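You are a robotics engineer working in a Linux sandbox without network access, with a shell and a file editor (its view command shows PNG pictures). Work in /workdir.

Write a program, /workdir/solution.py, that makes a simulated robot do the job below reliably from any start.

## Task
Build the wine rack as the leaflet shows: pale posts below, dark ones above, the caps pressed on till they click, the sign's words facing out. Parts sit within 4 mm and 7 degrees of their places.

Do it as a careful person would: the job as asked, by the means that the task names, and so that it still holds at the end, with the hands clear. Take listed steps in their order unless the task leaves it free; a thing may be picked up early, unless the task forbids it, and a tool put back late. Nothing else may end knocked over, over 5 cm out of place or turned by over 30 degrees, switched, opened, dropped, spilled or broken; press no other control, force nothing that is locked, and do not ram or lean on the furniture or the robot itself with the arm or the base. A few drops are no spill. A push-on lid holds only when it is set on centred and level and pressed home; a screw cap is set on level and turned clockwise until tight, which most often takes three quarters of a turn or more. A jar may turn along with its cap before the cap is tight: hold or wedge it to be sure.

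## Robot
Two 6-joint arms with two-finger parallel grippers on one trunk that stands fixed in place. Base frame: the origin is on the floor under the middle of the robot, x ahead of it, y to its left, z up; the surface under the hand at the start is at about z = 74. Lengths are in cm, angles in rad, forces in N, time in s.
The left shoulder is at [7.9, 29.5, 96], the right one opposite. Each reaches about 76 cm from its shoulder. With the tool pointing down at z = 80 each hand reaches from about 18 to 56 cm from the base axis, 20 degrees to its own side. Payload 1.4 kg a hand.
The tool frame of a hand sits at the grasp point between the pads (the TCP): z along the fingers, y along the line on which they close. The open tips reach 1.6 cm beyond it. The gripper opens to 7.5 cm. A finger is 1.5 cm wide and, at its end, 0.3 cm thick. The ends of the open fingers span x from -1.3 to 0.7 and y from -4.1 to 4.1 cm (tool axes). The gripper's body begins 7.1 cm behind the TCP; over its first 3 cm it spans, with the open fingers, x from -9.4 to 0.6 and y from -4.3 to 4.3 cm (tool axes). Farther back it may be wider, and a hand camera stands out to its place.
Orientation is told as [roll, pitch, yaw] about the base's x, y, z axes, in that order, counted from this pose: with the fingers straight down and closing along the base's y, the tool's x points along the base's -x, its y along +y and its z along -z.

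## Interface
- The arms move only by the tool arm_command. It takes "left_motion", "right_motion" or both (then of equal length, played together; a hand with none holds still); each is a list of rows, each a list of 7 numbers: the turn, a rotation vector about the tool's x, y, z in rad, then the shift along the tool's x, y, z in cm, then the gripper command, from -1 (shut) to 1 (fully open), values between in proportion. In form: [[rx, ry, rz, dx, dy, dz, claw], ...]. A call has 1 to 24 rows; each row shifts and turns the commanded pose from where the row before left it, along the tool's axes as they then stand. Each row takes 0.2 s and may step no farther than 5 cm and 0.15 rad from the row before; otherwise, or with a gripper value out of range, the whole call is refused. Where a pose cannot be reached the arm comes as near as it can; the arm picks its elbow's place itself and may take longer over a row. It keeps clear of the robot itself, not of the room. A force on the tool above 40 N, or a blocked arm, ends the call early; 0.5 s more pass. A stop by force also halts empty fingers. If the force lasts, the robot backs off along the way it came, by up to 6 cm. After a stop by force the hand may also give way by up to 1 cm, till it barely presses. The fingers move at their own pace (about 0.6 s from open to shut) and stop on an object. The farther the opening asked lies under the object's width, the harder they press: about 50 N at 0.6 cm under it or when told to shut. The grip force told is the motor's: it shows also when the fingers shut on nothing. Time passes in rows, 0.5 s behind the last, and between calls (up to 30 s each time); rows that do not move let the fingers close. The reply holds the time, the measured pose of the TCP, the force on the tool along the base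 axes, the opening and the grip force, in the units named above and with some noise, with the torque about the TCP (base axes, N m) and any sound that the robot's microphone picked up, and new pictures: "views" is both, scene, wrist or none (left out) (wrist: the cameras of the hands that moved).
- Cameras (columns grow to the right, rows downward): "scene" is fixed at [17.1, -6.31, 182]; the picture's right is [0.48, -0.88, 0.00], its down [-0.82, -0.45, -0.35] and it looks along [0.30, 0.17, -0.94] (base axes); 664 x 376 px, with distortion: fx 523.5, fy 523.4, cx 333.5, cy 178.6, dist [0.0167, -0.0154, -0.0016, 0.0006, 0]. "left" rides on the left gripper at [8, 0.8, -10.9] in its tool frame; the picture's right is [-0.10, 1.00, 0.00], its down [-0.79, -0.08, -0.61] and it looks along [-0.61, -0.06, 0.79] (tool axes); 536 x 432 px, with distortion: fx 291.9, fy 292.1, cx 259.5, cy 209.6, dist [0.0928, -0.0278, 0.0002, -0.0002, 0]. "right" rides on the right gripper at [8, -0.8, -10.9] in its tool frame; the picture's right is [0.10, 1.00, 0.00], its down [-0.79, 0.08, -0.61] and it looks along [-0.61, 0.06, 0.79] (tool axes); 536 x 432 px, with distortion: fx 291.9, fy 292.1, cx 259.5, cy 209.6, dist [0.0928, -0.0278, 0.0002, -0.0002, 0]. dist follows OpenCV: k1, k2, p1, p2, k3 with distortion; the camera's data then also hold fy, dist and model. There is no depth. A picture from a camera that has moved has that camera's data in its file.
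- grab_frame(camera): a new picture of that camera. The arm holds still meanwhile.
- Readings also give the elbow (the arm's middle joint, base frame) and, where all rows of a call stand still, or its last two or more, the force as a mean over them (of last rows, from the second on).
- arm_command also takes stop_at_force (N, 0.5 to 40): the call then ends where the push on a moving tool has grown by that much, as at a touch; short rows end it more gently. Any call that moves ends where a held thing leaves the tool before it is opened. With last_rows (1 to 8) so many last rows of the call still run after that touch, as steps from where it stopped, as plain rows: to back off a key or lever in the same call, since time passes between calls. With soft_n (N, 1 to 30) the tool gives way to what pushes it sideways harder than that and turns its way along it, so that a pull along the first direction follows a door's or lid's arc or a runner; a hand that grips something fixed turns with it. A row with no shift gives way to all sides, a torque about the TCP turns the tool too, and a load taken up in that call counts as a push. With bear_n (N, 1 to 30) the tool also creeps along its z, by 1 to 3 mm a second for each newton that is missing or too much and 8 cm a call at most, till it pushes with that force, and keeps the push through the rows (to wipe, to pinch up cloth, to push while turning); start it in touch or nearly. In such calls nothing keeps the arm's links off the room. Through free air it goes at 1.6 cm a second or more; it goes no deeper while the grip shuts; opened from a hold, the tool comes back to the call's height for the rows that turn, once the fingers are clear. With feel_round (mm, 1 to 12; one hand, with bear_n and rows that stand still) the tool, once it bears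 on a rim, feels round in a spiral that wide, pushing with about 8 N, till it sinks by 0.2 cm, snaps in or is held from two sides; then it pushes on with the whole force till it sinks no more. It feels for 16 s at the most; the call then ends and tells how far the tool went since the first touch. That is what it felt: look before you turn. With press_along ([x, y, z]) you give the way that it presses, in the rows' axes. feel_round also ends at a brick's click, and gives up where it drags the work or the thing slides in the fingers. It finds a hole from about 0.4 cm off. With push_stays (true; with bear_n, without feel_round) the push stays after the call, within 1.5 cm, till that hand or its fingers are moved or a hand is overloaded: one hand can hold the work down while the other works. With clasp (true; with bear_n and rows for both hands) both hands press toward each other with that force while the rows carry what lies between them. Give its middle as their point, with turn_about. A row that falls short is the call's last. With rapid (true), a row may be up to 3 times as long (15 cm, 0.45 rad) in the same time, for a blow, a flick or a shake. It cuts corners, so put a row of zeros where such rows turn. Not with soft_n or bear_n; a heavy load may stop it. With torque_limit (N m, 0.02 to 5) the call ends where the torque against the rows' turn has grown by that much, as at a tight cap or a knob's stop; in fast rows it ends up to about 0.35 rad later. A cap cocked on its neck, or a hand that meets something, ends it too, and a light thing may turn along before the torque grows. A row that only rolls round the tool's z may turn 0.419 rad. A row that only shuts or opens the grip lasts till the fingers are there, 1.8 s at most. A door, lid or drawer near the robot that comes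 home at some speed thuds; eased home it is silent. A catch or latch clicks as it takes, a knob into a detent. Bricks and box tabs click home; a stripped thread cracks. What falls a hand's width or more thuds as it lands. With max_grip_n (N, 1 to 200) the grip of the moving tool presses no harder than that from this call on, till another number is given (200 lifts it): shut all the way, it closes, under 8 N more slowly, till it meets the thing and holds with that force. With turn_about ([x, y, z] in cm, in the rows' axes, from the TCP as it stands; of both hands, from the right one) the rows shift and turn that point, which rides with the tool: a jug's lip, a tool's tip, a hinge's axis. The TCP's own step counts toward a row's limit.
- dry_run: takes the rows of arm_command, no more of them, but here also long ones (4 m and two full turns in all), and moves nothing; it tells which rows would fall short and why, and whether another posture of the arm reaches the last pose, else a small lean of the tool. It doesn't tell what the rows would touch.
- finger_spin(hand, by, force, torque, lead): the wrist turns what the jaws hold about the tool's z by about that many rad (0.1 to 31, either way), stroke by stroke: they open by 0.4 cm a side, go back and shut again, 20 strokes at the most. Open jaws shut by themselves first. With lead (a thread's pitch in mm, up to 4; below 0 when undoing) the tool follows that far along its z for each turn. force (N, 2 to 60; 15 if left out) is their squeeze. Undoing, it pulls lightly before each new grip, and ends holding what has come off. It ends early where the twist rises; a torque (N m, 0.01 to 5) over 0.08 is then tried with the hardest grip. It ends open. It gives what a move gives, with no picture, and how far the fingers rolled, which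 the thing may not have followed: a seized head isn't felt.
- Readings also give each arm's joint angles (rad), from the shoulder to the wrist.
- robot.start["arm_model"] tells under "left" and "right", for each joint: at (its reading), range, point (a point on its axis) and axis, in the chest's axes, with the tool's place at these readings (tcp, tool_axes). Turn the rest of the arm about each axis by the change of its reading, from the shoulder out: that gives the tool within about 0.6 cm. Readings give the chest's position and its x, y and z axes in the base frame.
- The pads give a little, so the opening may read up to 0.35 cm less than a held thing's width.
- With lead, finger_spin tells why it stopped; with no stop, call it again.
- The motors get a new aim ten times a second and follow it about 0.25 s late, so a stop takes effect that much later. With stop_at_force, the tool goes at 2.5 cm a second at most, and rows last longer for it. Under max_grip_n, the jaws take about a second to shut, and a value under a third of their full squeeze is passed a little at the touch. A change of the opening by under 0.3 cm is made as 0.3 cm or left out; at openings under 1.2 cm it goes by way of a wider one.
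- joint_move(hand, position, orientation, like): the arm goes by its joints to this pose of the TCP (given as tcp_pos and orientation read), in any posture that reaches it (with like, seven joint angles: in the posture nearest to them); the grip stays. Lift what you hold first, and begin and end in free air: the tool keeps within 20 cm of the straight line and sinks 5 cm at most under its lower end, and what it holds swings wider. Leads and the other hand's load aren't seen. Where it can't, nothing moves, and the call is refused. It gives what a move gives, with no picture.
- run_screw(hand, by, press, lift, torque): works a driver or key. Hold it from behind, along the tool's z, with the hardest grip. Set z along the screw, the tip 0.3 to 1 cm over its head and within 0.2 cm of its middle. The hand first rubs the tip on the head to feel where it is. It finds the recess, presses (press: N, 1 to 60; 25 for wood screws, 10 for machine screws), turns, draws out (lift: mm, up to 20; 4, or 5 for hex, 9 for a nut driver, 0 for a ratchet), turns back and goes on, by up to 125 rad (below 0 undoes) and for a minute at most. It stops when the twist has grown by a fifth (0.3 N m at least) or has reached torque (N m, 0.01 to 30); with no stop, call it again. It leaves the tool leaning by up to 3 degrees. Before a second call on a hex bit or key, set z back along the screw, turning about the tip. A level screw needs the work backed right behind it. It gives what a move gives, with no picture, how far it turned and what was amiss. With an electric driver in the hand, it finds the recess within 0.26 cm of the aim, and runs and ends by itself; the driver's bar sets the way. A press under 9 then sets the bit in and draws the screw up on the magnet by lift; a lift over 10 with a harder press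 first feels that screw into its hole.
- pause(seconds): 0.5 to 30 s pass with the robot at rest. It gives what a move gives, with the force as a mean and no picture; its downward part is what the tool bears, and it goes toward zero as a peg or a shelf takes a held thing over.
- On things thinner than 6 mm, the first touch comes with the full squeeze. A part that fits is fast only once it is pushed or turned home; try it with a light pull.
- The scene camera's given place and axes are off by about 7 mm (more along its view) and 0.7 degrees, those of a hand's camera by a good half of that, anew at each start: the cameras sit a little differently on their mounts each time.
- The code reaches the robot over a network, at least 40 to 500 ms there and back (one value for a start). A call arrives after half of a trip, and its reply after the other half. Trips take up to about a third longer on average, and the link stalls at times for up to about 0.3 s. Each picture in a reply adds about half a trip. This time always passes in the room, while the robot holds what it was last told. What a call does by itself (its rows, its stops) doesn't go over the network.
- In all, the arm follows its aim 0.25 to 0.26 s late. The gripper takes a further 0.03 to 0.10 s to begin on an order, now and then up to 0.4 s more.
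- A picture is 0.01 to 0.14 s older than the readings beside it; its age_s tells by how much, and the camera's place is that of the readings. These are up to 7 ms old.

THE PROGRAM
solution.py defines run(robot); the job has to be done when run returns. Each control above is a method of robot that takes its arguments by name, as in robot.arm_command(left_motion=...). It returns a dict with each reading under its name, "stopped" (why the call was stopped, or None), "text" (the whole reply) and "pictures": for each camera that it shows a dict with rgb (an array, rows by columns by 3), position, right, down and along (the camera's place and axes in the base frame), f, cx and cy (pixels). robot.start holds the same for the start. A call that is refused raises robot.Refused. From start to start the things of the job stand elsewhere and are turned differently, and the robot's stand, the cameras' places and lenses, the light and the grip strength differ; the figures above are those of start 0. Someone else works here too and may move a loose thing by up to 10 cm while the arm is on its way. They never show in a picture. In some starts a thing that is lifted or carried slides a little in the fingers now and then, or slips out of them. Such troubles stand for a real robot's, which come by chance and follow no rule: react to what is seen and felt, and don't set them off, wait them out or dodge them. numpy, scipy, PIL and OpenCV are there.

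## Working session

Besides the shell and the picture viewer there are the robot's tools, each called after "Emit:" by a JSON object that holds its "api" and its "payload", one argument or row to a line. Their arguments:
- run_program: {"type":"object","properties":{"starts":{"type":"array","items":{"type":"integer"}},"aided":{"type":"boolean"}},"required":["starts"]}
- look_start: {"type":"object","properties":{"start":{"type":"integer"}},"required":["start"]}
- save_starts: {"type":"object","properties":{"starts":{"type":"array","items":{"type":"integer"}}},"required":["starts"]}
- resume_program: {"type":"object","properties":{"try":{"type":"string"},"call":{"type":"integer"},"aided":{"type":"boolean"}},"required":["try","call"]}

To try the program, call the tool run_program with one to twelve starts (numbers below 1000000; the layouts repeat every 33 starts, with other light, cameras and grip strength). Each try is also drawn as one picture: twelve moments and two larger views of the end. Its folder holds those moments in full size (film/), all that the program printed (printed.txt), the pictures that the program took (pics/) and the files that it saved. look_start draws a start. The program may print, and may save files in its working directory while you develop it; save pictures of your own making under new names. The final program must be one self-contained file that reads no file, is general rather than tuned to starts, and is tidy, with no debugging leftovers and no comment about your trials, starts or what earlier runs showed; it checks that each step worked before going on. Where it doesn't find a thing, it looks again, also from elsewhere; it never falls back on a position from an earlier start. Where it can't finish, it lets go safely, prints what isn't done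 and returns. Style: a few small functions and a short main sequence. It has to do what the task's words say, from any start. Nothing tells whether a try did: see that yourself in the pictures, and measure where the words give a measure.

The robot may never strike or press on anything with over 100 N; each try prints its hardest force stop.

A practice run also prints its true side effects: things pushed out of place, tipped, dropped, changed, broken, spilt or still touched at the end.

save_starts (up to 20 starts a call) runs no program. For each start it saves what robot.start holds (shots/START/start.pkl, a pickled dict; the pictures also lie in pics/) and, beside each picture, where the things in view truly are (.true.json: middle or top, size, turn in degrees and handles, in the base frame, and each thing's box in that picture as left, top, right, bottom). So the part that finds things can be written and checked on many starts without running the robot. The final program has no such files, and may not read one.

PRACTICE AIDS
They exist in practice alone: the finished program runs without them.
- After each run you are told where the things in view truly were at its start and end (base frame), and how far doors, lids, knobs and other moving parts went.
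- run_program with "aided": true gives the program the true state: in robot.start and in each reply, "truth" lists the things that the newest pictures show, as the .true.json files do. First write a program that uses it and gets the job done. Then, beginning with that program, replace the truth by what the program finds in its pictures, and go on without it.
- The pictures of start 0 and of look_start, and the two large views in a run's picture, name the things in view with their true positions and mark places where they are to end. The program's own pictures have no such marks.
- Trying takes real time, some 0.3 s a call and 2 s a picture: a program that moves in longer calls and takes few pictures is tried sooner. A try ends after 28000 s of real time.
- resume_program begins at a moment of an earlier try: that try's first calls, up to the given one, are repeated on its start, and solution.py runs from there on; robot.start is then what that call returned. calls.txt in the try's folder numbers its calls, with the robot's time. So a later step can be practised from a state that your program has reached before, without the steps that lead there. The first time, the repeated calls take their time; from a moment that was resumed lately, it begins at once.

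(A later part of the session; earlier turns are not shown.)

Emit:
{"api": "run_program", "payload": {
  "starts": [1,5,6,8,9,11,14,16,17,18],
  "aided": true
}}

```text
start 1: the program ran to its end; ended at 36 s after 19 calls; force stops 0; side effects: none; picture: runs/018_start1/film.png
truly, at the start (base frame, cm): rack base middle [46.9, 11.7, 77.0], turned -78.0 degrees; scalloped rail middle [28.1, 52.0, 75.4], turned -82.0 degrees; scalloped rail middle [35.7, 48.5, 75.4], turned -91.0 degrees; scalloped rail middle [40.5, 48.8, 75.4], turned -90.0 degrees; scalloped rail middle [45.5, 47.5, 75.4], turned -90.0 degrees; scalloped rail middle [50.0, 47.5, 75.4], turned -88.0 degrees; scalloped rail middle [64.5, 51.9, 75.4], turned -129.0 degrees; dark post middle [64.5, -16.8, 80.6], turned -108.0 degrees; dark post middle [62.8, -21.7, 80.6], turned -108.0 degrees; dark post middle [61.2, -26.6, 80.6], turned -108.0 degrees; dark post middle [59.5, -31.6, 80.6], turned -108.0 degrees; pale post middle [58.8, -14.9, 80.6], turned -108.0 degrees; pale post middle [57.1, -19.8, 80.6], turned -108.0 degrees; pale post middle [55.5, -24.7, 80.6], turned -108.0 degrees; pale post middle [53.8, -29.7, 80.6], turned -108.0 degrees; slate sign middle [37.4, -23.8, 76.5], turned -68.0 degrees
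truly, at the end (base frame, cm): rack base middle [46.9, 11.7, 77.0], turned -78.0 degrees; scalloped rail middle [28.1, 52.0, 75.4], turned -82.0 degrees; scalloped rail middle [35.7, 48.5, 75.4], turned -91.0 degrees; scalloped rail middle [40.5, 48.8, 75.4], turned -90.0 degrees; scalloped rail middle [45.5, 47.5, 75.4], turned -90.0 degrees; scalloped rail middle [50.0, 47.5, 75.4], turned -88.0 degrees; scalloped rail middle [64.5, 51.9, 75.4], turned -129.0 degrees; dark post middle [64.5, -16.8, 80.6], turned -108.0 degrees; dark post middle [62.8, -21.7, 80.6], turned -108.0 degrees; dark post middle [61.2, -26.6, 80.6], turned -108.0 degrees; dark post middle [59.5, -31.6, 80.6], turned -108.0 degrees; pale post middle [58.8, -14.9, 80.6], turned -108.0 degrees; pale post middle [57.1, -19.8, 80.6], turned -108.0 degrees; pale post middle [55.5, -24.7, 80.6], turned -108.0 degrees; pale post middle [53.8, -29.7, 80.6], turned -108.0 degrees; slate sign middle [37.4, -23.8, 76.5], turned -68.0 degrees
missing []

start 5: the program ran to its end; ended at 36 s after 19 calls; force stops 0; side effects: none; picture: runs/018_start5/film.png
truly, at the start (base frame, cm): rack base middle [34.7, 5.2, 77.0], turned -97.0 degrees; scalloped rail middle [24.1, 40.6, 75.4], turned -94.0 degrees; scalloped rail middle [29.2, 44.2, 75.4], turned -90.0 degrees; scalloped rail middle [33.9, 44.2, 75.4], turned 87.0 degrees; scalloped rail middle [39.7, 43.4, 75.4], turned -92.0 degrees; scalloped rail middle [45.7, 44.9, 75.4], turned -92.0 degrees; scalloped rail middle [54.1, 21.7, 75.4], turned -80.0 degrees; dark post middle [50.0, -16.7, 80.6], turned -90.0 degrees; dark post middle [50.0, -21.9, 80.6], turned -90.0 degrees; dark post middle [50.0, -27.1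, 80.6], turned -90.0 degrees; dark post middle [50.0, -32.3, 80.6], turned -90.0 degrees; pale post middle [44.0, -16.7, 80.6], turned -90.0 degrees; pale post middle [44.0, -21.9, 80.6], turned -90.0 degrees; pale post middle [44.0, -27.1, 80.6], turned -90.0 degrees; pale post middle [44.0, -32.3, 80.6], turned -90.0 degrees; slate sign middle [28.4, -28.9, 76.5], turned -90.0 degrees
truly, at the end (base frame, cm): rack base middle [34.7, 5.2, 77.0], turned -97.0 degrees; scalloped rail middle [24.1, 40.6, 75.4], turned -94.0 degrees; scalloped rail middle [29.2, 44.2, 75.4], turned -90.0 degrees; scalloped rail middle [33.9, 44.2, 75.4], turned 87.0 degrees; scalloped rail middle [39.7, 43.4, 75.4], turned -92.0 degrees; scalloped rail middle [45.7, 44.9, 75.4], turned -92.0 degrees; scalloped rail middle [54.1, 21.7, 75.4], turned -80.0 degrees; dark post middle [50.0, -16.7, 80.6], turned -90.0 degrees; dark post middle [50.0, -21.9, 80.6], turned -90.0 degrees; dark post middle [50.0, -27.1, 80.6], turned -90.0 degrees; dark post middle [50.0, -32.3, 80.6], turned -90.0 degrees; pale post middle [44.0, -16.7, 80.6], turned -90.0 degrees; pale post middle [44.0, -21.9, 80.6], turned -90.0 degrees; pale post middle [44.0, -27.1, 80.6], turned -90.0 degrees; pale post middle [44.0, -32.3, 80.6], turned -90.0 degrees; slate sign middle [28.4, -28.9, 76.5], turned -90.0 degrees
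missing []

start 6: the program ran to its end; ended at 43 s after 19 calls; force stops 0; side effects: none; picture: runs/018_start6/film.png
truly, at the start (base frame, cm): rack base middle [45.5, 6.5, 77.0], turned -69.0 degrees; scalloped rail middle [25.7, 44.9, 75.4], turned -94.0 degrees; scalloped rail middle [32.9, 44.9, 75.4], turned -82.0 degrees; scalloped rail middle [40.2, 42.5, 75.4], turned -90.0 degrees; scalloped rail middle [44.4, 47.1, 75.4], turned -91.0 degrees; scalloped rail middle [50.7, 43.2, 75.4], turned -86.0 degrees; scalloped rail middle [57.2, 43.3, 75.4], turned -91.0 degrees; dark post middle [53.6, -18.0, 80.6], turned -91.0 degrees; dark post middle [53.4, -23.2, 80.6], turned -91.0 degrees; dark post middle [53.3, -28.4, 80.6], turned -91.0 degrees; dark post middle [53.2, -33.6, 80.6], turned -91.0 degrees; pale post middle [47.6, -17.8, 80.6], turned -91.0 degrees; pale post middle [47.4, -23.0, 80.6], turned -91.0 degrees; pale post middle [47.3, -28.2, 80.6], turned -91.0 degrees; pale post middle [47.2, -33.4, 80.6], turned -91.0 degrees; slate sign middle [34.1, -20.8, 76.5], turned -94.0 degrees
truly, at the end (base frame, cm): rack base middle [45.5, 6.5, 77.0], turned -69.0 degrees; scalloped rail middle [25.7, 44.9, 75.4], turned -94.0 degrees; scalloped rail middle [32.9, 44.9, 75.4], turned -82.0 degrees; scalloped rail middle [40.2, 42.5, 75.4], turned -90.0 degrees; scalloped rail middle [44.4, 47.1, 75.4], turned -91.0 degrees; scalloped rail middle [50.7, 43.2, 75.4], turned -86.0 degrees; scalloped rail middle [57.2, 43.3, 75.4], turned -91.0 degrees; dark post middle [53.6, -18.0, 80.6], turned -91.0 degrees; dark post middle [53.4, -23.2, 80.6], turned -91.0 degrees; dark post middle [53.3, -28.4, 80.6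], turned -91.0 degrees; dark post middle [53.2, -33.6, 80.6], turned -91.0 degrees; pale post middle [47.6, -17.8, 80.6], turned -91.0 degrees; pale post middle [47.4, -23.0, 80.6], turned -91.0 degrees; pale post middle [47.3, -28.2, 80.6], turned -91.0 degrees; pale post middle [47.2, -33.4, 80.6], turned -91.0 degrees; slate sign middle [34.1, -20.8, 76.5], turned -94.0 degrees
missing []

start 8: the program ran to its end; ended at 40 s after 19 calls; force stops 0; side effects: none; picture: runs/018_start8/film.png
truly, at the start (base frame, cm): rack base middle [40.7, 6.6, 77.0], turned -69.0 degrees; scalloped rail middle [26.4, 44.3, 75.4], turned -96.0 degrees; scalloped rail middle [33.2, 42.5, 75.4], turned -91.0 degrees; scalloped rail middle [39.2, 42.5, 75.4], turned -97.0 degrees; scalloped rail middle [47.0, 42.5, 75.4], turned -91.0 degrees; scalloped rail middle [51.4, 42.5, 75.4], turned -90.0 degrees; scalloped rail middle [63.9, 49.8, 75.4], turned -91.0 degrees; dark post middle [56.4, -16.2, 80.6], turned -90.0 degrees; dark post middle [56.4, -21.4, 80.6], turned -90.0 degrees; dark post middle [56.4, -26.6, 80.6], turned -90.0 degrees; dark post middle [56.4, -31.8, 80.6], turned -90.0 degrees; pale post middle [50.4, -16.2, 80.6], turned -90.0 degrees; pale post middle [50.4, -21.4, 80.6], turned -90.0 degrees; pale post middle [50.4, -26.6, 80.6], turned -90.0 degrees; pale post middle [50.4, -31.8, 80.6], turned -90.0 degrees; slate sign middle [30.8, -24.0, 76.5], turned -95.0 degrees
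truly, at the end (base frame, cm): rack base middle [40.7, 6.6, 77.0], turned -69.0 degrees; scalloped rail middle [26.4, 44.3, 75.4], turned -96.0 degrees; scalloped rail middle [33.2, 42.5, 75.4], turned -91.0 degrees; scalloped rail middle [39.2, 42.5, 75.4], turned -97.0 degrees; scalloped rail middle [47.0, 42.5, 75.4], turned -91.0 degrees; scalloped rail middle [51.4, 42.5, 75.4], turned -90.0 degrees; scalloped rail middle [63.9, 49.8, 75.4], turned -91.0 degrees; dark post middle [56.4, -16.2, 80.6], turned -90.0 degrees; dark post middle [56.4, -21.4, 80.6], turned -90.0 degrees; dark post middle [56.4, -26.6, 80.6], turned -90.0 degrees; dark post middle [56.4, -31.8, 80.6], turned -90.0 degrees; pale post middle [50.4, -16.2, 80.6], turned -90.0 degrees; pale post middle [50.4, -21.4, 80.6], turned -90.0 degrees; pale post middle [50.4, -26.6, 80.6], turned -90.0 degrees; pale post middle [50.4, -31.8, 80.6], turned -90.0 degrees; slate sign middle [30.8, -24.0, 76.5], turned -95.0 degrees
missing []

start 9: the program ran to its end; ended at 38 s after 19 calls; force stops 0; side effects: none; picture: runs/018_start9/film.png
truly, at the start (base frame, cm): rack base middle [41.4, 3.2, 77.0], turned -171.0 degrees; scalloped rail middle [26.4, 36.0, 75.4], turned -84.0 degrees; scalloped rail middle [33.1, 43.0, 75.4], turned -90.0 degrees; scalloped rail middle [39.4, 39.4, 75.4], turned -89.0 degrees; scalloped rail middle [46.7, 40.7, 75.4], turned -92.0 degrees; scalloped rail middle [51.6, 40.3, 75.4], turned -88.0 degrees; scalloped rail middle [57.7, 41.2, 75.4], turned -95.0 degrees; dark post middle [55.0, -16.7, 80.6], turned -90.0 degrees; dark post middle [55.0, -21.9, 80.6], turned -90.0 degrees; dark post middle [55.0, -27.1, 80.6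], turned -90.0 degrees; dark post middle [55.0, -32.3, 80.6], turned -90.0 degrees; pale post middle [49.0, -16.7, 80.6], turned -90.0 degrees; pale post middle [49.0, -21.9, 80.6], turned -90.0 degrees; pale post middle [49.0, -27.1, 80.6], turned -90.0 degrees; pale post middle [49.0, -32.3, 80.6], turned -90.0 degrees; slate sign middle [35.4, -27.1, 76.5], turned -94.0 degrees
truly, at the end (base frame, cm): rack base middle [41.4, 3.2, 77.0], turned -171.0 degrees; scalloped rail middle [26.4, 36.0, 75.4], turned -84.0 degrees; scalloped rail middle [33.1, 43.0, 75.4], turned -90.0 degrees; scalloped rail middle [39.4, 39.4, 75.4], turned -89.0 degrees; scalloped rail middle [46.7, 40.7, 75.4], turned -92.0 degrees; scalloped rail middle [51.6, 40.3, 75.4], turned -88.0 degrees; scalloped rail middle [57.7, 41.2, 75.4], turned -95.0 degrees; dark post middle [55.0, -16.7, 80.6], turned -90.0 degrees; dark post middle [55.0, -21.9, 80.6], turned -90.0 degrees; dark post middle [55.0, -27.1, 80.6], turned -90.0 degrees; dark post middle [55.0, -32.3, 80.6], turned -90.0 degrees; pale post middle [49.0, -16.7, 80.6], turned -90.0 degrees; pale post middle [49.0, -21.9, 80.6], turned -90.0 degrees; pale post middle [49.0, -27.1, 80.6], turned -90.0 degrees; pale post middle [49.0, -32.3, 80.6], turned -90.0 degrees; slate sign middle [35.4, -27.1, 76.5], turned -94.0 degrees
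missing []

start 11: the program ran to its end; ended at 42 s after 19 calls; force stops 0; side effects: none; picture: runs/018_start11/film.png
truly, at the start (base frame, cm): rack base middle [47.2, 10.4, 77.0], turned 85.0 degrees; scalloped rail middle [26.6, 34.2, 75.4], turned -105.0 degrees; scalloped rail middle [35.5, 48.7, 75.4], turned -88.0 degrees; scalloped rail middle [41.0, 47.9, 75.4], turned -94.0 degrees; scalloped rail middle [46.5, 45.2, 75.4], turned -92.0 degrees; scalloped rail middle [52.2, 49.6, 75.4], turned -89.0 degrees; scalloped rail middle [58.0, 49.4, 75.4], turned -88.0 degrees; dark post middle [58.9, -11.4, 80.6], turned -86.0 degrees; dark post middle [59.3, -16.6, 80.6], turned -86.0 degrees; dark post middle [59.6, -21.8, 80.6], turned -86.0 degrees; dark post middle [59.9, -27.0, 80.6], turned -86.0 degrees; pale post middle [53.0, -11.8, 80.6], turned -86.0 degrees; pale post middle [53.3, -17.0, 80.6], turned -86.0 degrees; pale post middle [53.6, -22.2, 80.6], turned -86.0 degrees; pale post middle [54.0, -27.4, 80.6], turned -86.0 degrees; slate sign middle [32.4, -16.5, 76.5], turned -90.0 degrees
truly, at the end (base frame, cm): rack base middle [47.2, 10.4, 77.0], turned 85.0 degrees; scalloped rail middle [26.6, 34.2, 75.4], turned -105.0 degrees; scalloped rail middle [35.5, 48.7, 75.4], turned -88.0 degrees; scalloped rail middle [41.0, 47.9, 75.4], turned -94.0 degrees; scalloped rail middle [46.5, 45.2, 75.4], turned -92.0 degrees; scalloped rail middle [52.2, 49.6, 75.4], turned -89.0 degrees; scalloped rail middle [58.0, 49.4, 75.4], turned -88.0 degrees; dark post middle [58.9, -11.4, 80.6], turned -86.0 degrees; dark post middle [59.3, -16.6, 80.6], turned -86.0 degrees; dark post middle [59.6, -21.8,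 80.6], turned -86.0 degrees; dark post middle [59.9, -27.0, 80.6], turned -86.0 degrees; pale post middle [53.0, -11.8, 80.6], turned -86.0 degrees; pale post middle [53.3, -17.0, 80.6], turned -86.0 degrees; pale post middle [53.6, -22.2, 80.6], turned -86.0 degrees; pale post middle [54.0, -27.4, 80.6], turned -86.0 degrees; slate sign middle [32.4, -16.5, 76.5], turned -90.0 degrees
missing []

start 14: the program ran to its end; ended at 39 s after 19 calls; force stops 0; side effects: none; picture: runs/018_start14/film.png
truly, at the start (base frame, cm): rack base middle [41.5, -3.3, 77.0], turned -88.0 degrees; scalloped rail middle [31.7, 34.2, 75.4], turned -95.0 degrees; scalloped rail middle [40.4, 30.7, 75.4], turned -90.0 degrees; scalloped rail middle [46.2, 34.1, 75.4], turned -90.0 degrees; scalloped rail middle [52.1, 34.0, 75.4], turned -90.0 degrees; scalloped rail middle [56.5, 33.5, 75.4], turned -92.0 degrees; scalloped rail middle [62.7, 32.0, 75.4], turned -87.0 degrees; dark post middle [58.2, -28.7, 80.6], turned -91.0 degrees; dark post middle [58.1, -33.9, 80.6], turned -91.0 degrees; dark post middle [58.0, -39.1, 80.6], turned -91.0 degrees; dark post middle [57.9, -44.3, 80.6], turned -91.0 degrees; pale post middle [52.2, -28.6, 80.6], turned -91.0 degrees; pale post middle [52.1, -33.8, 80.6], turned -91.0 degrees; pale post middle [52.0, -39.0, 80.6], turned -91.0 degrees; pale post middle [51.9, -44.2, 80.6], turned -91.0 degrees; slate sign middle [33.3, -33.0, 76.5], turned -80.0 degrees
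truly, at the end (base frame, cm): rack base middle [41.5, -3.3, 77.0], turned -88.0 degrees; scalloped rail middle [31.7, 34.2, 75.4], turned -95.0 degrees; scalloped rail middle [40.4, 30.7, 75.4], turned -90.0 degrees; scalloped rail middle [46.2, 34.1, 75.4], turned -90.0 degrees; scalloped rail middle [52.1, 34.0, 75.4], turned -90.0 degrees; scalloped rail middle [56.5, 33.5, 75.4], turned -92.0 degrees; scalloped rail middle [62.7, 32.0, 75.4], turned -87.0 degrees; dark post middle [58.2, -28.7, 80.6], turned -91.0 degrees; dark post middle [58.1, -33.9, 80.6], turned -91.0 degrees; dark post middle [58.0, -39.1, 80.6], turned -91.0 degrees; dark post middle [57.9, -44.3, 80.6], turned -91.0 degrees; pale post middle [52.2, -28.6, 80.6], turned -91.0 degrees; pale post middle [52.1, -33.8, 80.6], turned -91.0 degrees; pale post middle [52.0, -39.0, 80.6], turned -91.0 degrees; pale post middle [51.9, -44.2, 80.6], turned -91.0 degrees; slate sign middle [33.3, -33.0, 76.5], turned -80.0 degrees
missing ['rail']

start 16: the program ran to its end; ended at 35 s after 19 calls; force stops 0; side effects: none; picture: runs/018_start16/film.png
truly, at the start (base frame, cm): rack base middle [44.3, 8.3, 77.0], turned -86.0 degrees; scalloped rail middle [27.6, 41.6, 75.4], turned -79.0 degrees; scalloped rail middle [34.6, 42.5, 75.4], turned -90.0 degrees; scalloped rail middle [40.2, 44.3, 75.4], turned -95.0 degrees; scalloped rail middle [45.8, 42.5, 75.4], turned -90.0 degrees; scalloped rail middle [51.1, 44.2, 75.4], turned -90.0 degrees; scalloped rail middle [55.9, 43.3, 75.4], turned -91.0 degrees; dark post middle [57.5, -21.0, 80.6], turned -90.0 degrees; dark post middle [57.6, -26.2, 80.6], turned -90.0 degrees; dark post middle [57.6, -36.6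, 80.6], turned -90.0 degrees; pale post middle [51.5, -21.0, 80.6], turned -90.0 degrees; pale post middle [51.6, -26.2, 80.6], turned -90.0 degrees; pale post middle [51.6, -31.4, 80.6], turned -90.0 degrees; pale post middle [51.6, -36.6, 80.6], turned -90.0 degrees; slate sign middle [30.3, -22.3, 76.5], turned -118.0 degrees; brass cap middle [35.6, -12.5, 75.1], turned 97.0 degrees
truly, at the end (base frame, cm): rack base middle [44.3, 8.3, 77.0], turned -86.0 degrees; scalloped rail middle [27.6, 41.6, 75.4], turned -79.0 degrees; scalloped rail middle [34.6, 42.5, 75.4], turned -90.0 degrees; scalloped rail middle [40.2, 44.3, 75.4], turned -95.0 degrees; scalloped rail middle [45.8, 42.5, 75.4], turned -90.0 degrees; scalloped rail middle [51.1, 44.2, 75.4], turned -90.0 degrees; scalloped rail middle [55.9, 43.3, 75.4], turned -91.0 degrees; dark post middle [57.5, -21.0, 80.6], turned -90.0 degrees; dark post middle [57.6, -26.2, 80.6], turned -90.0 degrees; dark post middle [57.6, -31.4, 80.6], turned -90.0 degrees; dark post middle [57.6, -36.6, 80.6], turned -90.0 degrees; pale post middle [51.5, -21.0, 80.6], turned -90.0 degrees; pale post middle [51.6, -26.2, 80.6], turned -90.0 degrees; pale post middle [51.6, -31.4, 80.6], turned -90.0 degrees; pale post middle [51.6, -36.6, 80.6], turned -90.0 degrees; slate sign middle [30.3, -22.3, 76.5], turned -118.0 degrees
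missing []

start 17: the program ran to its end; ended at 35 s after 19 calls; force stops 0; side effects: none; picture: runs/018_start17/film.png
truly, at the start (base frame, cm): rack base middle [37.1, 4.8, 77.0], turned 168.0 degrees; scalloped rail middle [28.4, 46.7, 75.4], turned -91.0 degrees; scalloped rail middle [56.5, 39.6, 75.4], turned -89.0 degrees; scalloped rail middle [35.9, 40.9, 75.4], turned -92.0 degrees; scalloped rail middle [41.5, 40.7, 75.4], turned -89.0 degrees; scalloped rail middle [46.7, 42.7, 75.4], turned -92.0 degrees; scalloped rail middle [52.0, 42.5, 75.4], turned -90.0 degrees; dark post middle [52.3, -17.2, 80.6], turned -90.0 degrees; dark post middle [52.4, -22.4, 80.6], turned -90.0 degrees; dark post middle [52.4, -27.6, 80.6], turned -90.0 degrees; dark post middle [52.4, -32.8, 80.6], turned -90.0 degrees; pale post middle [46.3, -17.2, 80.6], turned -90.0 degrees; pale post middle [46.4, -22.4, 80.6], turned -90.0 degrees; pale post middle [46.4, -27.6, 80.6], turned -90.0 degrees; pale post middle [46.4, -32.8, 80.6], turned -90.0 degrees; slate sign middle [24.3, -24.9, 76.5], turned -81.0 degrees
truly, at the end (base frame, cm): rack base middle [37.1, 4.8, 77.0], turned 168.0 degrees; scalloped rail middle [28.4, 46.7, 75.4], turned -91.0 degrees; scalloped rail middle [56.5, 39.6, 75.4], turned -89.0 degrees; scalloped rail middle [35.9, 40.9, 75.4], turned -92.0 degrees; scalloped rail middle [41.5, 40.7, 75.4], turned -89.0 degrees; scalloped rail middle [46.7, 42.7, 75.4], turned -92.0 degrees; scalloped rail middle [52.0, 42.5, 75.4], turned -90.0 degrees; dark post middle [52.3, -17.2, 80.6], turned -90.0 degrees; dark post middle [52.4, -22.4, 80.6], turned -90.0 degrees; dark post middle [52.4, -27.6, 80.6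], turned -90.0 degrees; dark post middle [52.4, -32.8, 80.6], turned -90.0 degrees; pale post middle [46.3, -17.2, 80.6], turned -90.0 degrees; pale post middle [46.4, -22.4, 80.6], turned -90.0 degrees; pale post middle [46.4, -27.6, 80.6], turned -90.0 degrees; pale post middle [46.4, -32.8, 80.6], turned -90.0 degrees; slate sign middle [24.3, -24.9, 76.5], turned -81.0 degrees
missing ['rail']

start 18: the program ran to its end; ended at 34 s after 19 calls; force stops 0; side effects: none; picture: runs/018_start18/film.png
truly, at the start (base frame, cm): rack base middle [46.7, 5.1, 77.0], turned -91.0 degrees; scalloped rail middle [26.8, 44.4, 75.4], turned -88.0 degrees; scalloped rail middle [34.7, 39.2, 75.4], turned -93.0 degrees; scalloped rail middle [40.2, 42.5, 75.4], turned -90.0 degrees; scalloped rail middle [47.1, 40.6, 75.4], turned -81.0 degrees; scalloped rail middle [54.5, 44.0, 75.4], turned 90.0 degrees; scalloped rail middle [61.5, 26.4, 75.4], turned -91.0 degrees; dark post middle [54.3, -16.3, 80.6], turned -90.0 degrees; dark post middle [54.2, -21.5, 80.6], turned -90.0 degrees; dark post middle [54.2, -26.7, 80.6], turned -90.0 degrees; dark post middle [54.1, -31.9, 80.6], turned -90.0 degrees; pale post middle [48.3, -16.3, 80.6], turned -90.0 degrees; pale post middle [48.2, -21.5, 80.6], turned -90.0 degrees; pale post middle [48.2, -26.7, 80.6], turned -90.0 degrees; pale post middle [48.1, -31.9, 80.6], turned -90.0 degrees; slate sign middle [30.6, -26.6, 76.5], turned -111.0 degrees
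truly, at the end (base frame, cm): rack base middle [46.7, 5.1, 77.0], turned -91.0 degrees; scalloped rail middle [26.8, 44.4, 75.4], turned -88.0 degrees; scalloped rail middle [34.7, 39.2, 75.4], turned -93.0 degrees; scalloped rail middle [40.2, 42.5, 75.4], turned -90.0 degrees; scalloped rail middle [47.1, 40.6, 75.4], turned -81.0 degrees; scalloped rail middle [54.5, 44.0, 75.4], turned 90.0 degrees; scalloped rail middle [61.5, 26.4, 75.4], turned -91.0 degrees; dark post middle [54.3, -16.3, 80.6], turned -90.0 degrees; dark post middle [54.2, -21.5, 80.6], turned -90.0 degrees; dark post middle [54.2, -26.7, 80.6], turned -90.0 degrees; dark post middle [54.1, -31.9, 80.6], turned -90.0 degrees; pale post middle [48.3, -16.3, 80.6], turned -90.0 degrees; pale post middle [48.2, -21.5, 80.6], turned -90.0 degrees; pale post middle [48.2, -26.7, 80.6], turned -90.0 degrees; pale post middle [48.1, -31.9, 80.6], turned -90.0 degrees; slate sign middle [30.6, -26.6, 76.5], turned -111.0 degrees
missing []
```

Emit:
{"api": "run_program", "payload": {
  "starts": [19,20,21,22,24,26,27,28,31],
  "aided": true
}}

```text
start 19: the program ran to its end; ended at 35 s after 19 calls; force stops 0; side effects: none; picture: runs/019_start19/film.png
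truly, at the start (base frame, cm): rack base middle [37.9, 10.6, 77.0], turned -83.0 degrees; scalloped rail middle [22.1, 60.9, 75.4], turned 99.0 degrees; scalloped rail middle [28.7, 46.8, 75.4], turned -90.0 degrees; scalloped rail middle [35.1, 49.3, 75.4], turned -87.0 degrees; scalloped rail middle [40.2, 46.4, 75.4], turned -90.0 degrees; scalloped rail middle [45.9, 46.6, 75.4], turned -90.0 degrees; scalloped rail middle [55.6, 34.1, 75.4], turned 93.0 degrees; dark post middle [49.3, -11.0, 80.6], turned -89.0 degrees; dark post middle [49.4, -16.2, 80.6], turned -89.0 degrees; dark post middle [49.5, -21.4, 80.6], turned -89.0 degrees; dark post middle [49.6, -26.6, 80.6], turned -89.0 degrees; pale post middle [43.3, -11.2, 80.6], turned -89.0 degrees; pale post middle [43.4, -16.4, 80.6], turned -89.0 degrees; pale post middle [43.5, -21.6, 80.6], turned -89.0 degrees; pale post middle [43.6, -26.8, 80.6], turned -89.0 degrees; slate sign middle [25.6, -23.5, 76.5], turned -101.0 degrees
truly, at the end (base frame, cm): rack base middle [37.9, 10.6, 77.0], turned -83.0 degrees; scalloped rail middle [22.1, 60.9, 75.4], turned 99.0 degrees; scalloped rail middle [28.7, 46.8, 75.4], turned -90.0 degrees; scalloped rail middle [35.1, 49.3, 75.4], turned -87.0 degrees; scalloped rail middle [40.2, 46.4, 75.4], turned -90.0 degrees; scalloped rail middle [45.9, 46.6, 75.4], turned -90.0 degrees; scalloped rail middle [55.6, 34.1, 75.4], turned 93.0 degrees; dark post middle [49.3, -11.0, 80.6], turned -89.0 degrees; dark post middle [49.4, -16.2, 80.6], turned -89.0 degrees; dark post middle [49.5, -21.4, 80.6], turned -89.0 degrees; dark post middle [49.6, -26.6, 80.6], turned -89.0 degrees; pale post middle [43.3, -11.2, 80.6], turned -89.0 degrees; pale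 post middle [43.4, -16.4, 80.6], turned -89.0 degrees; pale post middle [43.5, -21.6, 80.6], turned -89.0 degrees; pale post middle [43.6, -26.8, 80.6], turned -89.0 degrees; slate sign middle [25.6, -23.5, 76.5], turned -101.0 degrees
missing []

start 20: the program ran to its end; ended at 43 s after 19 calls; force stops 0; side effects: none; picture: runs/019_start20/film.png
truly, at the start (base frame, cm): rack base middle [39.8, 12.1, 77.0], turned 167.0 degrees; scalloped rail middle [20.6, 45.4, 75.4], turned -92.0 degrees; scalloped rail middle [30.2, 50.3, 75.4], turned -90.0 degrees; scalloped rail middle [35.0, 45.7, 75.4], turned -91.0 degrees; scalloped rail middle [51.6, 50.2, 75.4], turned -91.0 degrees; scalloped rail middle [57.2, 48.8, 75.4], turned 90.0 degrees; scalloped rail middle [41.4, 49.3, 75.4], turned 97.0 degrees; dark post middle [50.0, -11.7, 80.6], turned -90.0 degrees; dark post middle [50.0, -16.9, 80.6], turned -90.0 degrees; dark post middle [50.0, -22.1, 80.6], turned -90.0 degrees; dark post middle [50.0, -27.3, 80.6], turned -90.0 degrees; pale post middle [44.0, -11.7, 80.6], turned -90.0 degrees; pale post middle [44.0, -16.9, 80.6], turned -90.0 degrees; pale post middle [44.0, -22.1, 80.6], turned -90.0 degrees; pale post middle [44.0, -27.3, 80.6], turned -90.0 degrees; slate sign middle [23.9, -20.2, 76.5], turned -114.0 degrees
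truly, at the end (base frame, cm): rack base middle [39.8, 12.1, 77.0], turned 167.0 degrees; scalloped rail middle [20.6, 45.4, 75.4], turned -92.0 degrees; scalloped rail middle [30.2, 50.3, 75.4], turned -90.0 degrees; scalloped rail middle [35.0, 45.7, 75.4], turned -91.0 degrees; scalloped rail middle [51.6, 50.2, 75.4], turned -91.0 degrees; scalloped rail middle [57.2, 48.8, 75.4], turned 90.0 degrees; scalloped rail middle [41.4, 49.3, 75.4], turned 97.0 degrees; dark post middle [50.0, -11.7, 80.6], turned -90.0 degrees; dark post middle [50.0, -16.9, 80.6], turned -90.0 degrees; dark post middle [50.0, -22.1, 80.6], turned -90.0 degrees; dark post middle [50.0, -27.3, 80.6], turned -90.0 degrees; pale post middle [44.0, -11.7, 80.6], turned -90.0 degrees; pale post middle [44.0, -16.9, 80.6], turned -90.0 degrees; pale post middle [44.0, -22.1, 80.6], turned -90.0 degrees; pale post middle [44.0, -27.3, 80.6], turned -90.0 degrees; brass cap middle [55.7, -25.8, 75.1], turned 42.0 degrees
missing ['rail']

start 21: the program ran to its end; ended at 40 s after 19 calls; force stops 0; side effects: none; picture: runs/019_start21/film.png
truly, at the start (base frame, cm): rack base middle [47.5, -1.2, 77.0], turned -91.0 degrees; scalloped rail middle [27.9, 34.9, 75.4], turned -95.0 degrees; scalloped rail middle [34.7, 36.8, 75.4], turned -84.0 degrees; scalloped rail middle [40.9, 38.2, 75.4], turned -88.0 degrees; scalloped rail middle [45.7, 36.0, 75.4], turned -91.0 degrees; scalloped rail middle [52.6, 33.0, 75.4], turned -83.0 degrees; scalloped rail middle [60.9, 33.0, 75.4], turned 93.0 degrees; dark post middle [55.0, -21.7, 80.6], turned -90.0 degrees; dark post middle [55.0, -26.9, 80.6], turned -90.0 degrees; dark post middle [55.0, -32.1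, 80.6], turned -90.0 degrees; dark post middle [55.0, -37.3, 80.6], turned -90.0 degrees; pale post middle [49.0, -21.7, 80.6], turned -90.0 degrees; pale post middle [49.0, -26.9, 80.6], turned -90.0 degrees; pale post middle [49.0, -32.1, 80.6], turned -90.0 degrees; pale post middle [49.0, -37.3, 80.6], turned -90.0 degrees; slate sign middle [34.9, -31.5, 76.5], turned -92.0 degrees
truly, at the end (base frame, cm): rack base middle [47.5, -1.2, 77.0], turned -91.0 degrees; scalloped rail middle [27.9, 34.9, 75.4], turned -95.0 degrees; scalloped rail middle [34.7, 36.8, 75.4], turned -84.0 degrees; scalloped rail middle [40.9, 38.2, 75.4], turned -88.0 degrees; scalloped rail middle [45.7, 36.0, 75.4], turned -91.0 degrees; scalloped rail middle [52.6, 33.0, 75.4], turned -83.0 degrees; scalloped rail middle [60.9, 33.0, 75.4], turned 93.0 degrees; dark post middle [55.0, -21.7, 80.6], turned -90.0 degrees; dark post middle [55.0, -26.9, 80.6], turned -90.0 degrees; dark post middle [55.0, -32.1, 80.6], turned -90.0 degrees; dark post middle [55.0, -37.3, 80.6], turned -90.0 degrees; pale post middle [49.0, -21.7, 80.6], turned -90.0 degrees; pale post middle [49.0, -26.9, 80.6], turned -90.0 degrees; pale post middle [49.0, -32.1, 80.6], turned -90.0 degrees; pale post middle [49.0, -37.3, 80.6], turned -90.0 degrees; slate sign middle [34.9, -31.5, 76.5], turned -92.0 degrees
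missing []

start 22: the program ran to its end; ended at 37 s after 19 calls; force stops 0; side effects: none; picture: runs/019_start22/film.png
truly, at the start (base frame, cm): rack base middle [45.3, 1.3, 77.0], turned 176.0 degrees; scalloped rail middle [25.0, 13.5, 75.4], turned -92.0 degrees; scalloped rail middle [33.1, 36.7, 75.4], turned -99.0 degrees; scalloped rail middle [40.2, 37.5, 75.4], turned -90.0 degrees; scalloped rail middle [46.6, 31.8, 75.4], turned -91.0 degrees; scalloped rail middle [50.8, 34.9, 75.4], turned -90.0 degrees; scalloped rail middle [58.6, 31.3, 75.4], turned 93.0 degrees; dark post middle [55.0, -21.7, 80.6], turned -90.0 degrees; dark post middle [55.0, -26.9, 80.6], turned -90.0 degrees; dark post middle [55.0, -32.1, 80.6], turned -90.0 degrees; dark post middle [55.0, -37.3, 80.6], turned -90.0 degrees; pale post middle [49.0, -21.7, 80.6], turned -90.0 degrees; pale post middle [49.0, -26.9, 80.6], turned -90.0 degrees; pale post middle [49.0, -32.1, 80.6], turned -90.0 degrees; pale post middle [49.0, -37.3, 80.6], turned -90.0 degrees; slate sign middle [31.2, -23.3, 76.5], turned -93.0 degrees
truly, at the end (base frame, cm): rack base middle [45.3, 1.3, 77.0], turned 176.0 degrees; scalloped rail middle [25.0, 13.5, 75.4], turned -92.0 degrees; scalloped rail middle [33.1, 36.7, 75.4], turned -99.0 degrees; scalloped rail middle [40.2, 37.5, 75.4], turned -90.0 degrees; scalloped rail middle [46.6, 31.8, 75.4], turned -91.0 degrees; scalloped rail middle [50.8, 34.9, 75.4], turned -90.0 degrees; scalloped rail middle [58.6, 31.3, 75.4], turned 93.0 degrees; dark post middle [55.0, -21.7, 80.6], turned -90.0 degrees; dark post middle [55.0, -26.9, 80.6], turned -90.0 degrees; dark post middle [55.0, -32.1, 80.6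], turned -90.0 degrees; dark post middle [55.0, -37.3, 80.6], turned -90.0 degrees; pale post middle [49.0, -21.7, 80.6], turned -90.0 degrees; pale post middle [49.0, -26.9, 80.6], turned -90.0 degrees; pale post middle [49.0, -32.1, 80.6], turned -90.0 degrees; pale post middle [49.0, -37.3, 80.6], turned -90.0 degrees; slate sign middle [31.2, -23.3, 76.5], turned -93.0 degrees
missing []

start 24: the program ran to its end; ended at 40 s after 19 calls; force stops 0; side effects: none; picture: runs/019_start24/film.png
truly, at the start (base frame, cm): rack base middle [36.3, 2.7, 77.0], turned 179.0 degrees; scalloped rail middle [22.8, 39.6, 75.4], turned -85.0 degrees; scalloped rail middle [30.2, 39.7, 75.4], turned -89.0 degrees; scalloped rail middle [36.5, 34.9, 75.4], turned -88.0 degrees; scalloped rail middle [42.3, 38.0, 75.4], turned -91.0 degrees; scalloped rail middle [46.4, 37.5, 75.4], turned -90.0 degrees; scalloped rail middle [52.8, 32.6, 75.4], turned -82.0 degrees; dark post middle [51.9, -13.3, 80.6], turned -77.0 degrees; dark post middle [53.1, -18.3, 80.6], turned -77.0 degrees; dark post middle [54.2, -23.4, 80.6], turned -77.0 degrees; dark post middle [55.3, -28.5, 80.6], turned -77.0 degrees; pale post middle [46.1, -14.6, 80.6], turned -77.0 degrees; pale post middle [47.2, -19.6, 80.6], turned -77.0 degrees; pale post middle [48.3, -24.7, 80.6], turned -77.0 degrees; pale post middle [49.5, -29.8, 80.6], turned -77.0 degrees; slate sign middle [29.7, -28.5, 76.5], turned -74.0 degrees
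truly, at the end (base frame, cm): rack base middle [36.3, 2.7, 77.0], turned 179.0 degrees; scalloped rail middle [22.8, 39.6, 75.4], turned -85.0 degrees; scalloped rail middle [30.2, 39.7, 75.4], turned -89.0 degrees; scalloped rail middle [36.5, 34.9, 75.4], turned -88.0 degrees; scalloped rail middle [42.3, 38.0, 75.4], turned -91.0 degrees; scalloped rail middle [46.4, 37.5, 75.4], turned -90.0 degrees; scalloped rail middle [52.8, 32.6, 75.4], turned -82.0 degrees; dark post middle [51.9, -13.3, 80.6], turned -77.0 degrees; dark post middle [53.1, -18.3, 80.6], turned -77.0 degrees; dark post middle [54.2, -23.4, 80.6], turned -77.0 degrees; pale post middle [46.1, -14.6, 80.6], turned -77.0 degrees; pale post middle [47.2, -19.6, 80.6], turned -77.0 degrees; pale post middle [48.3, -24.7, 80.6], turned -77.0 degrees; pale post middle [49.5, -29.8, 80.6], turned -77.0 degrees; slate sign middle [29.7, -28.5, 76.5], turned -74.0 degrees; brass cap middle [41.4, -38.3, 75.1], turned -163.0 degrees
missing ['pale post', 'pale post', 'cap', 'cap']

start 26: the program ran to its end; ended at 40 s after 19 calls; force stops 0; side effects: none; picture: runs/019_start26/film.png
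truly, at the start (base frame, cm): rack base middle [48.5, 3.8, 77.0], turned -88.0 degrees; scalloped rail middle [34.7, 28.2, 75.4], turned 90.0 degrees; scalloped rail middle [39.6, 37.5, 75.4], turned -90.0 degrees; scalloped rail middle [43.6, 39.0, 75.4], turned -90.0 degrees; scalloped rail middle [49.4, 47.1, 75.4], turned 90.0 degrees; scalloped rail middle [55.3, 38.7, 75.4], turned -88.0 degrees; scalloped rail middle [64.4, 26.6, 75.4], turned 92.0 degrees; dark post middle [60.0, -21.7, 80.6], turned -90.0 degrees; dark post middle [60.0, -26.9, 80.6], turned -90.0 degrees; dark post middle [60.0, -32.1, 80.6], turned -90.0 degrees; dark post middle [60.0, -37.3, 80.6], turned -90.0 degrees; pale post middle [54.0, -21.7, 80.6], turned -90.0 degrees; pale post middle [54.0, -26.9, 80.6], turned -90.0 degrees; pale post middle [54.0, -32.1, 80.6], turned -90.0 degrees; pale post middle [54.0, -37.3, 80.6], turned -90.0 degrees; slate sign middle [35.7, -32.3, 76.5], turned -98.0 degrees
truly, at the end (base frame, cm): rack base middle [48.5, 3.8, 77.0], turned -88.0 degrees; scalloped rail middle [34.7, 28.2, 75.4], turned 90.0 degrees; scalloped rail middle [39.6, 37.5, 75.4], turned -90.0 degrees; scalloped rail middle [43.6, 39.0, 75.4], turned -90.0 degrees; scalloped rail middle [49.4, 47.1, 75.4], turned 90.0 degrees; scalloped rail middle [55.3, 38.7, 75.4], turned -88.0 degrees; scalloped rail middle [64.4, 26.6, 75.4], turned 92.0 degrees; dark post middle [60.0, -21.7, 80.6], turned -90.0 degrees; dark post middle [60.0, -26.9, 80.6], turned -90.0 degrees; dark post middle [60.0, -32.1, 80.6], turned -90.0 degrees; dark post middle [60.0, -37.3, 80.6], turned -90.0 degrees; pale post middle [54.0, -21.7, 80.6], turned -90.0 degrees; pale post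 middle [54.0, -26.9, 80.6], turned -90.0 degrees; pale post middle [54.0, -32.1, 80.6], turned -90.0 degrees; pale post middle [54.0, -37.3, 80.6], turned -90.0 degrees; slate sign middle [35.7, -32.3, 76.5], turned -98.0 degrees
missing []

start 27: the program ran to its end; ended at 35 s after 19 calls; force stops 0; side effects: none; picture: runs/019_start27/film.png
truly, at the start (base frame, cm): rack base middle [43.8, 6.0, 77.0], turned 161.0 degrees; scalloped rail middle [28.5, 44.6, 75.4], turned -93.0 degrees; scalloped rail middle [34.4, 44.4, 75.4], turned -93.0 degrees; scalloped rail middle [39.6, 42.2, 75.4], turned -92.0 degrees; scalloped rail middle [46.9, 40.0, 75.4], turned -91.0 degrees; scalloped rail middle [51.9, 38.4, 75.4], turned -90.0 degrees; scalloped rail middle [59.4, 38.6, 75.4], turned -90.0 degrees; dark post middle [52.5, -14.1, 80.6], turned -89.0 degrees; dark post middle [52.5, -19.3, 80.6], turned -89.0 degrees; dark post middle [52.6, -24.5, 80.6], turned -89.0 degrees; dark post middle [52.7, -29.7, 80.6], turned -89.0 degrees; pale post middle [46.5, -14.2, 80.6], turned -89.0 degrees; pale post middle [46.5, -19.4, 80.6], turned -89.0 degrees; pale post middle [46.6, -24.6, 80.6], turned -89.0 degrees; pale post middle [46.7, -29.8, 80.6], turned -89.0 degrees; slate sign middle [32.4, -20.4, 76.5], turned -100.0 degrees
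truly, at the end (base frame, cm): rack base middle [43.8, 6.0, 77.0], turned 161.0 degrees; scalloped rail middle [28.5, 44.6, 75.4], turned -93.0 degrees; scalloped rail middle [34.4, 44.4, 75.4], turned -93.0 degrees; scalloped rail middle [39.6, 42.2, 75.4], turned -92.0 degrees; scalloped rail middle [46.9, 40.0, 75.4], turned -91.0 degrees; scalloped rail middle [51.9, 38.4, 75.4], turned -90.0 degrees; scalloped rail middle [59.4, 38.6, 75.4], turned -90.0 degrees; dark post middle [52.5, -14.1, 80.6], turned -89.0 degrees; dark post middle [52.5, -19.3, 80.6], turned -89.0 degrees; dark post middle [52.6, -24.5, 80.6], turned -89.0 degrees; dark post middle [52.7, -29.7, 80.6], turned -89.0 degrees; pale post middle [46.5, -14.2, 80.6], turned -89.0 degrees; pale post middle [46.5, -19.4, 80.6], turned -89.0 degrees; pale post middle [46.6, -24.6, 80.6], turned -89.0 degrees; pale post middle [46.7, -29.8, 80.6], turned -89.0 degrees; slate sign middle [32.4, -20.4, 76.5], turned -100.0 degrees
missing []

start 28: the program ran to its end; ended at 42 s after 19 calls; force stops 0; side effects: none; picture: runs/019_start28/film.png
truly, at the start (base frame, cm): rack base middle [40.5, 12.5, 77.0], turned -86.0 degrees; scalloped rail middle [26.9, 48.4, 75.4], turned 103.0 degrees; scalloped rail middle [34.6, 47.5, 75.4], turned -90.0 degrees; scalloped rail middle [39.9, 49.0, 75.4], turned -90.0 degrees; scalloped rail middle [44.8, 50.1, 75.4], turned -90.0 degrees; scalloped rail middle [50.4, 49.5, 75.4], turned 85.0 degrees; scalloped rail middle [59.9, 35.5, 75.4], turned -80.0 degrees; dark post middle [58.2, -14.7, 80.6], turned -90.0 degrees; dark post middle [58.2, -19.9, 80.6], turned -90.0 degrees; dark post middle [58.2, -25.1, 80.6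], turned -90.0 degrees; dark post middle [58.2, -30.3, 80.6], turned -90.0 degrees; pale post middle [52.2, -14.7, 80.6], turned -90.0 degrees; pale post middle [52.2, -19.9, 80.6], turned -90.0 degrees; pale post middle [52.2, -25.1, 80.6], turned -90.0 degrees; pale post middle [52.2, -30.3, 80.6], turned -90.0 degrees; slate sign middle [38.1, -19.0, 76.5], turned -109.0 degrees
truly, at the end (base frame, cm): rack base middle [40.5, 12.5, 77.0], turned -86.0 degrees; scalloped rail middle [26.9, 48.4, 75.4], turned 103.0 degrees; scalloped rail middle [34.6, 47.5, 75.4], turned -90.0 degrees; scalloped rail middle [39.9, 49.0, 75.4], turned -90.0 degrees; scalloped rail middle [44.8, 50.1, 75.4], turned -90.0 degrees; scalloped rail middle [50.4, 49.5, 75.4], turned 85.0 degrees; scalloped rail middle [59.9, 35.5, 75.4], turned -80.0 degrees; dark post middle [58.2, -14.7, 80.6], turned -90.0 degrees; dark post middle [58.2, -19.9, 80.6], turned -90.0 degrees; dark post middle [58.2, -25.1, 80.6], turned -90.0 degrees; dark post middle [58.2, -30.3, 80.6], turned -90.0 degrees; pale post middle [52.2, -14.7, 80.6], turned -90.0 degrees; pale post middle [52.2, -19.9, 80.6], turned -90.0 degrees; pale post middle [52.2, -25.1, 80.6], turned -90.0 degrees; pale post middle [52.2, -30.3, 80.6], turned -90.0 degrees; slate sign middle [38.1, -19.0, 76.5], turned -109.0 degrees
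missing []

start 31: the program ran to its end; ended at 44 s after 19 calls; force stops 0; side effects: none; picture: runs/019_start31/film.png
truly, at the start (base frame, cm): rack base middle [38.1, 12.2, 77.0], turned -174.0 degrees; scalloped rail middle [23.0, 47.5, 75.4], turned -99.0 degrees; scalloped rail middle [31.2, 41.3, 75.4], turned -91.0 degrees; scalloped rail middle [36.3, 46.6, 75.4], turned -92.0 degrees; scalloped rail middle [40.8, 47.5, 75.4], turned -90.0 degrees; scalloped rail middle [47.1, 43.1, 75.4], turned -97.0 degrees; scalloped rail middle [56.0, 45.3, 75.4], turned 91.0 degrees; dark post middle [47.3, -12.7, 80.6], turned -89.0 degrees; dark post middle [47.4, -17.9, 80.6], turned -89.0 degrees; dark post middle [47.6, -23.1, 80.6], turned -89.0 degrees; dark post middle [47.7, -28.3, 80.6], turned -89.0 degrees; pale post middle [41.3, -12.9, 80.6], turned -89.0 degrees; pale post middle [41.4, -18.1, 80.6], turned -89.0 degrees; pale post middle [41.6, -23.3, 80.6], turned -89.0 degrees; pale post middle [41.7, -28.5, 80.6], turned -89.0 degrees; slate sign middle [23.2, -15.2, 76.5], turned -72.0 degrees
truly, at the end (base frame, cm): rack base middle [38.1, 12.2, 77.0], turned -174.0 degrees; scalloped rail middle [23.0, 47.5, 75.4], turned -99.0 degrees; scalloped rail middle [31.2, 41.3, 75.4], turned -91.0 degrees; scalloped rail middle [36.3, 46.6, 75.4], turned -92.0 degrees; scalloped rail middle [40.8, 47.5, 75.4], turned -90.0 degrees; scalloped rail middle [47.1, 43.1, 75.4], turned -97.0 degrees; scalloped rail middle [56.0, 45.3, 75.4], turned 91.0 degrees; dark post middle [47.3, -12.7, 80.6], turned -89.0 degrees; dark post middle [47.4, -17.9, 80.6], turned -89.0 degrees; dark post middle [47.6, -23.1,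 80.6], turned -89.0 degrees; dark post middle [47.7, -28.3, 80.6], turned -89.0 degrees; pale post middle [41.3, -12.9, 80.6], turned -89.0 degrees; pale post middle [41.4, -18.1, 80.6], turned -89.0 degrees; pale post middle [41.6, -23.3, 80.6], turned -89.0 degrees; pale post middle [41.7, -28.5, 80.6], turned -89.0 degrees; slate sign middle [23.2, -15.2, 76.5], turned -72.0 degrees
missing []
```

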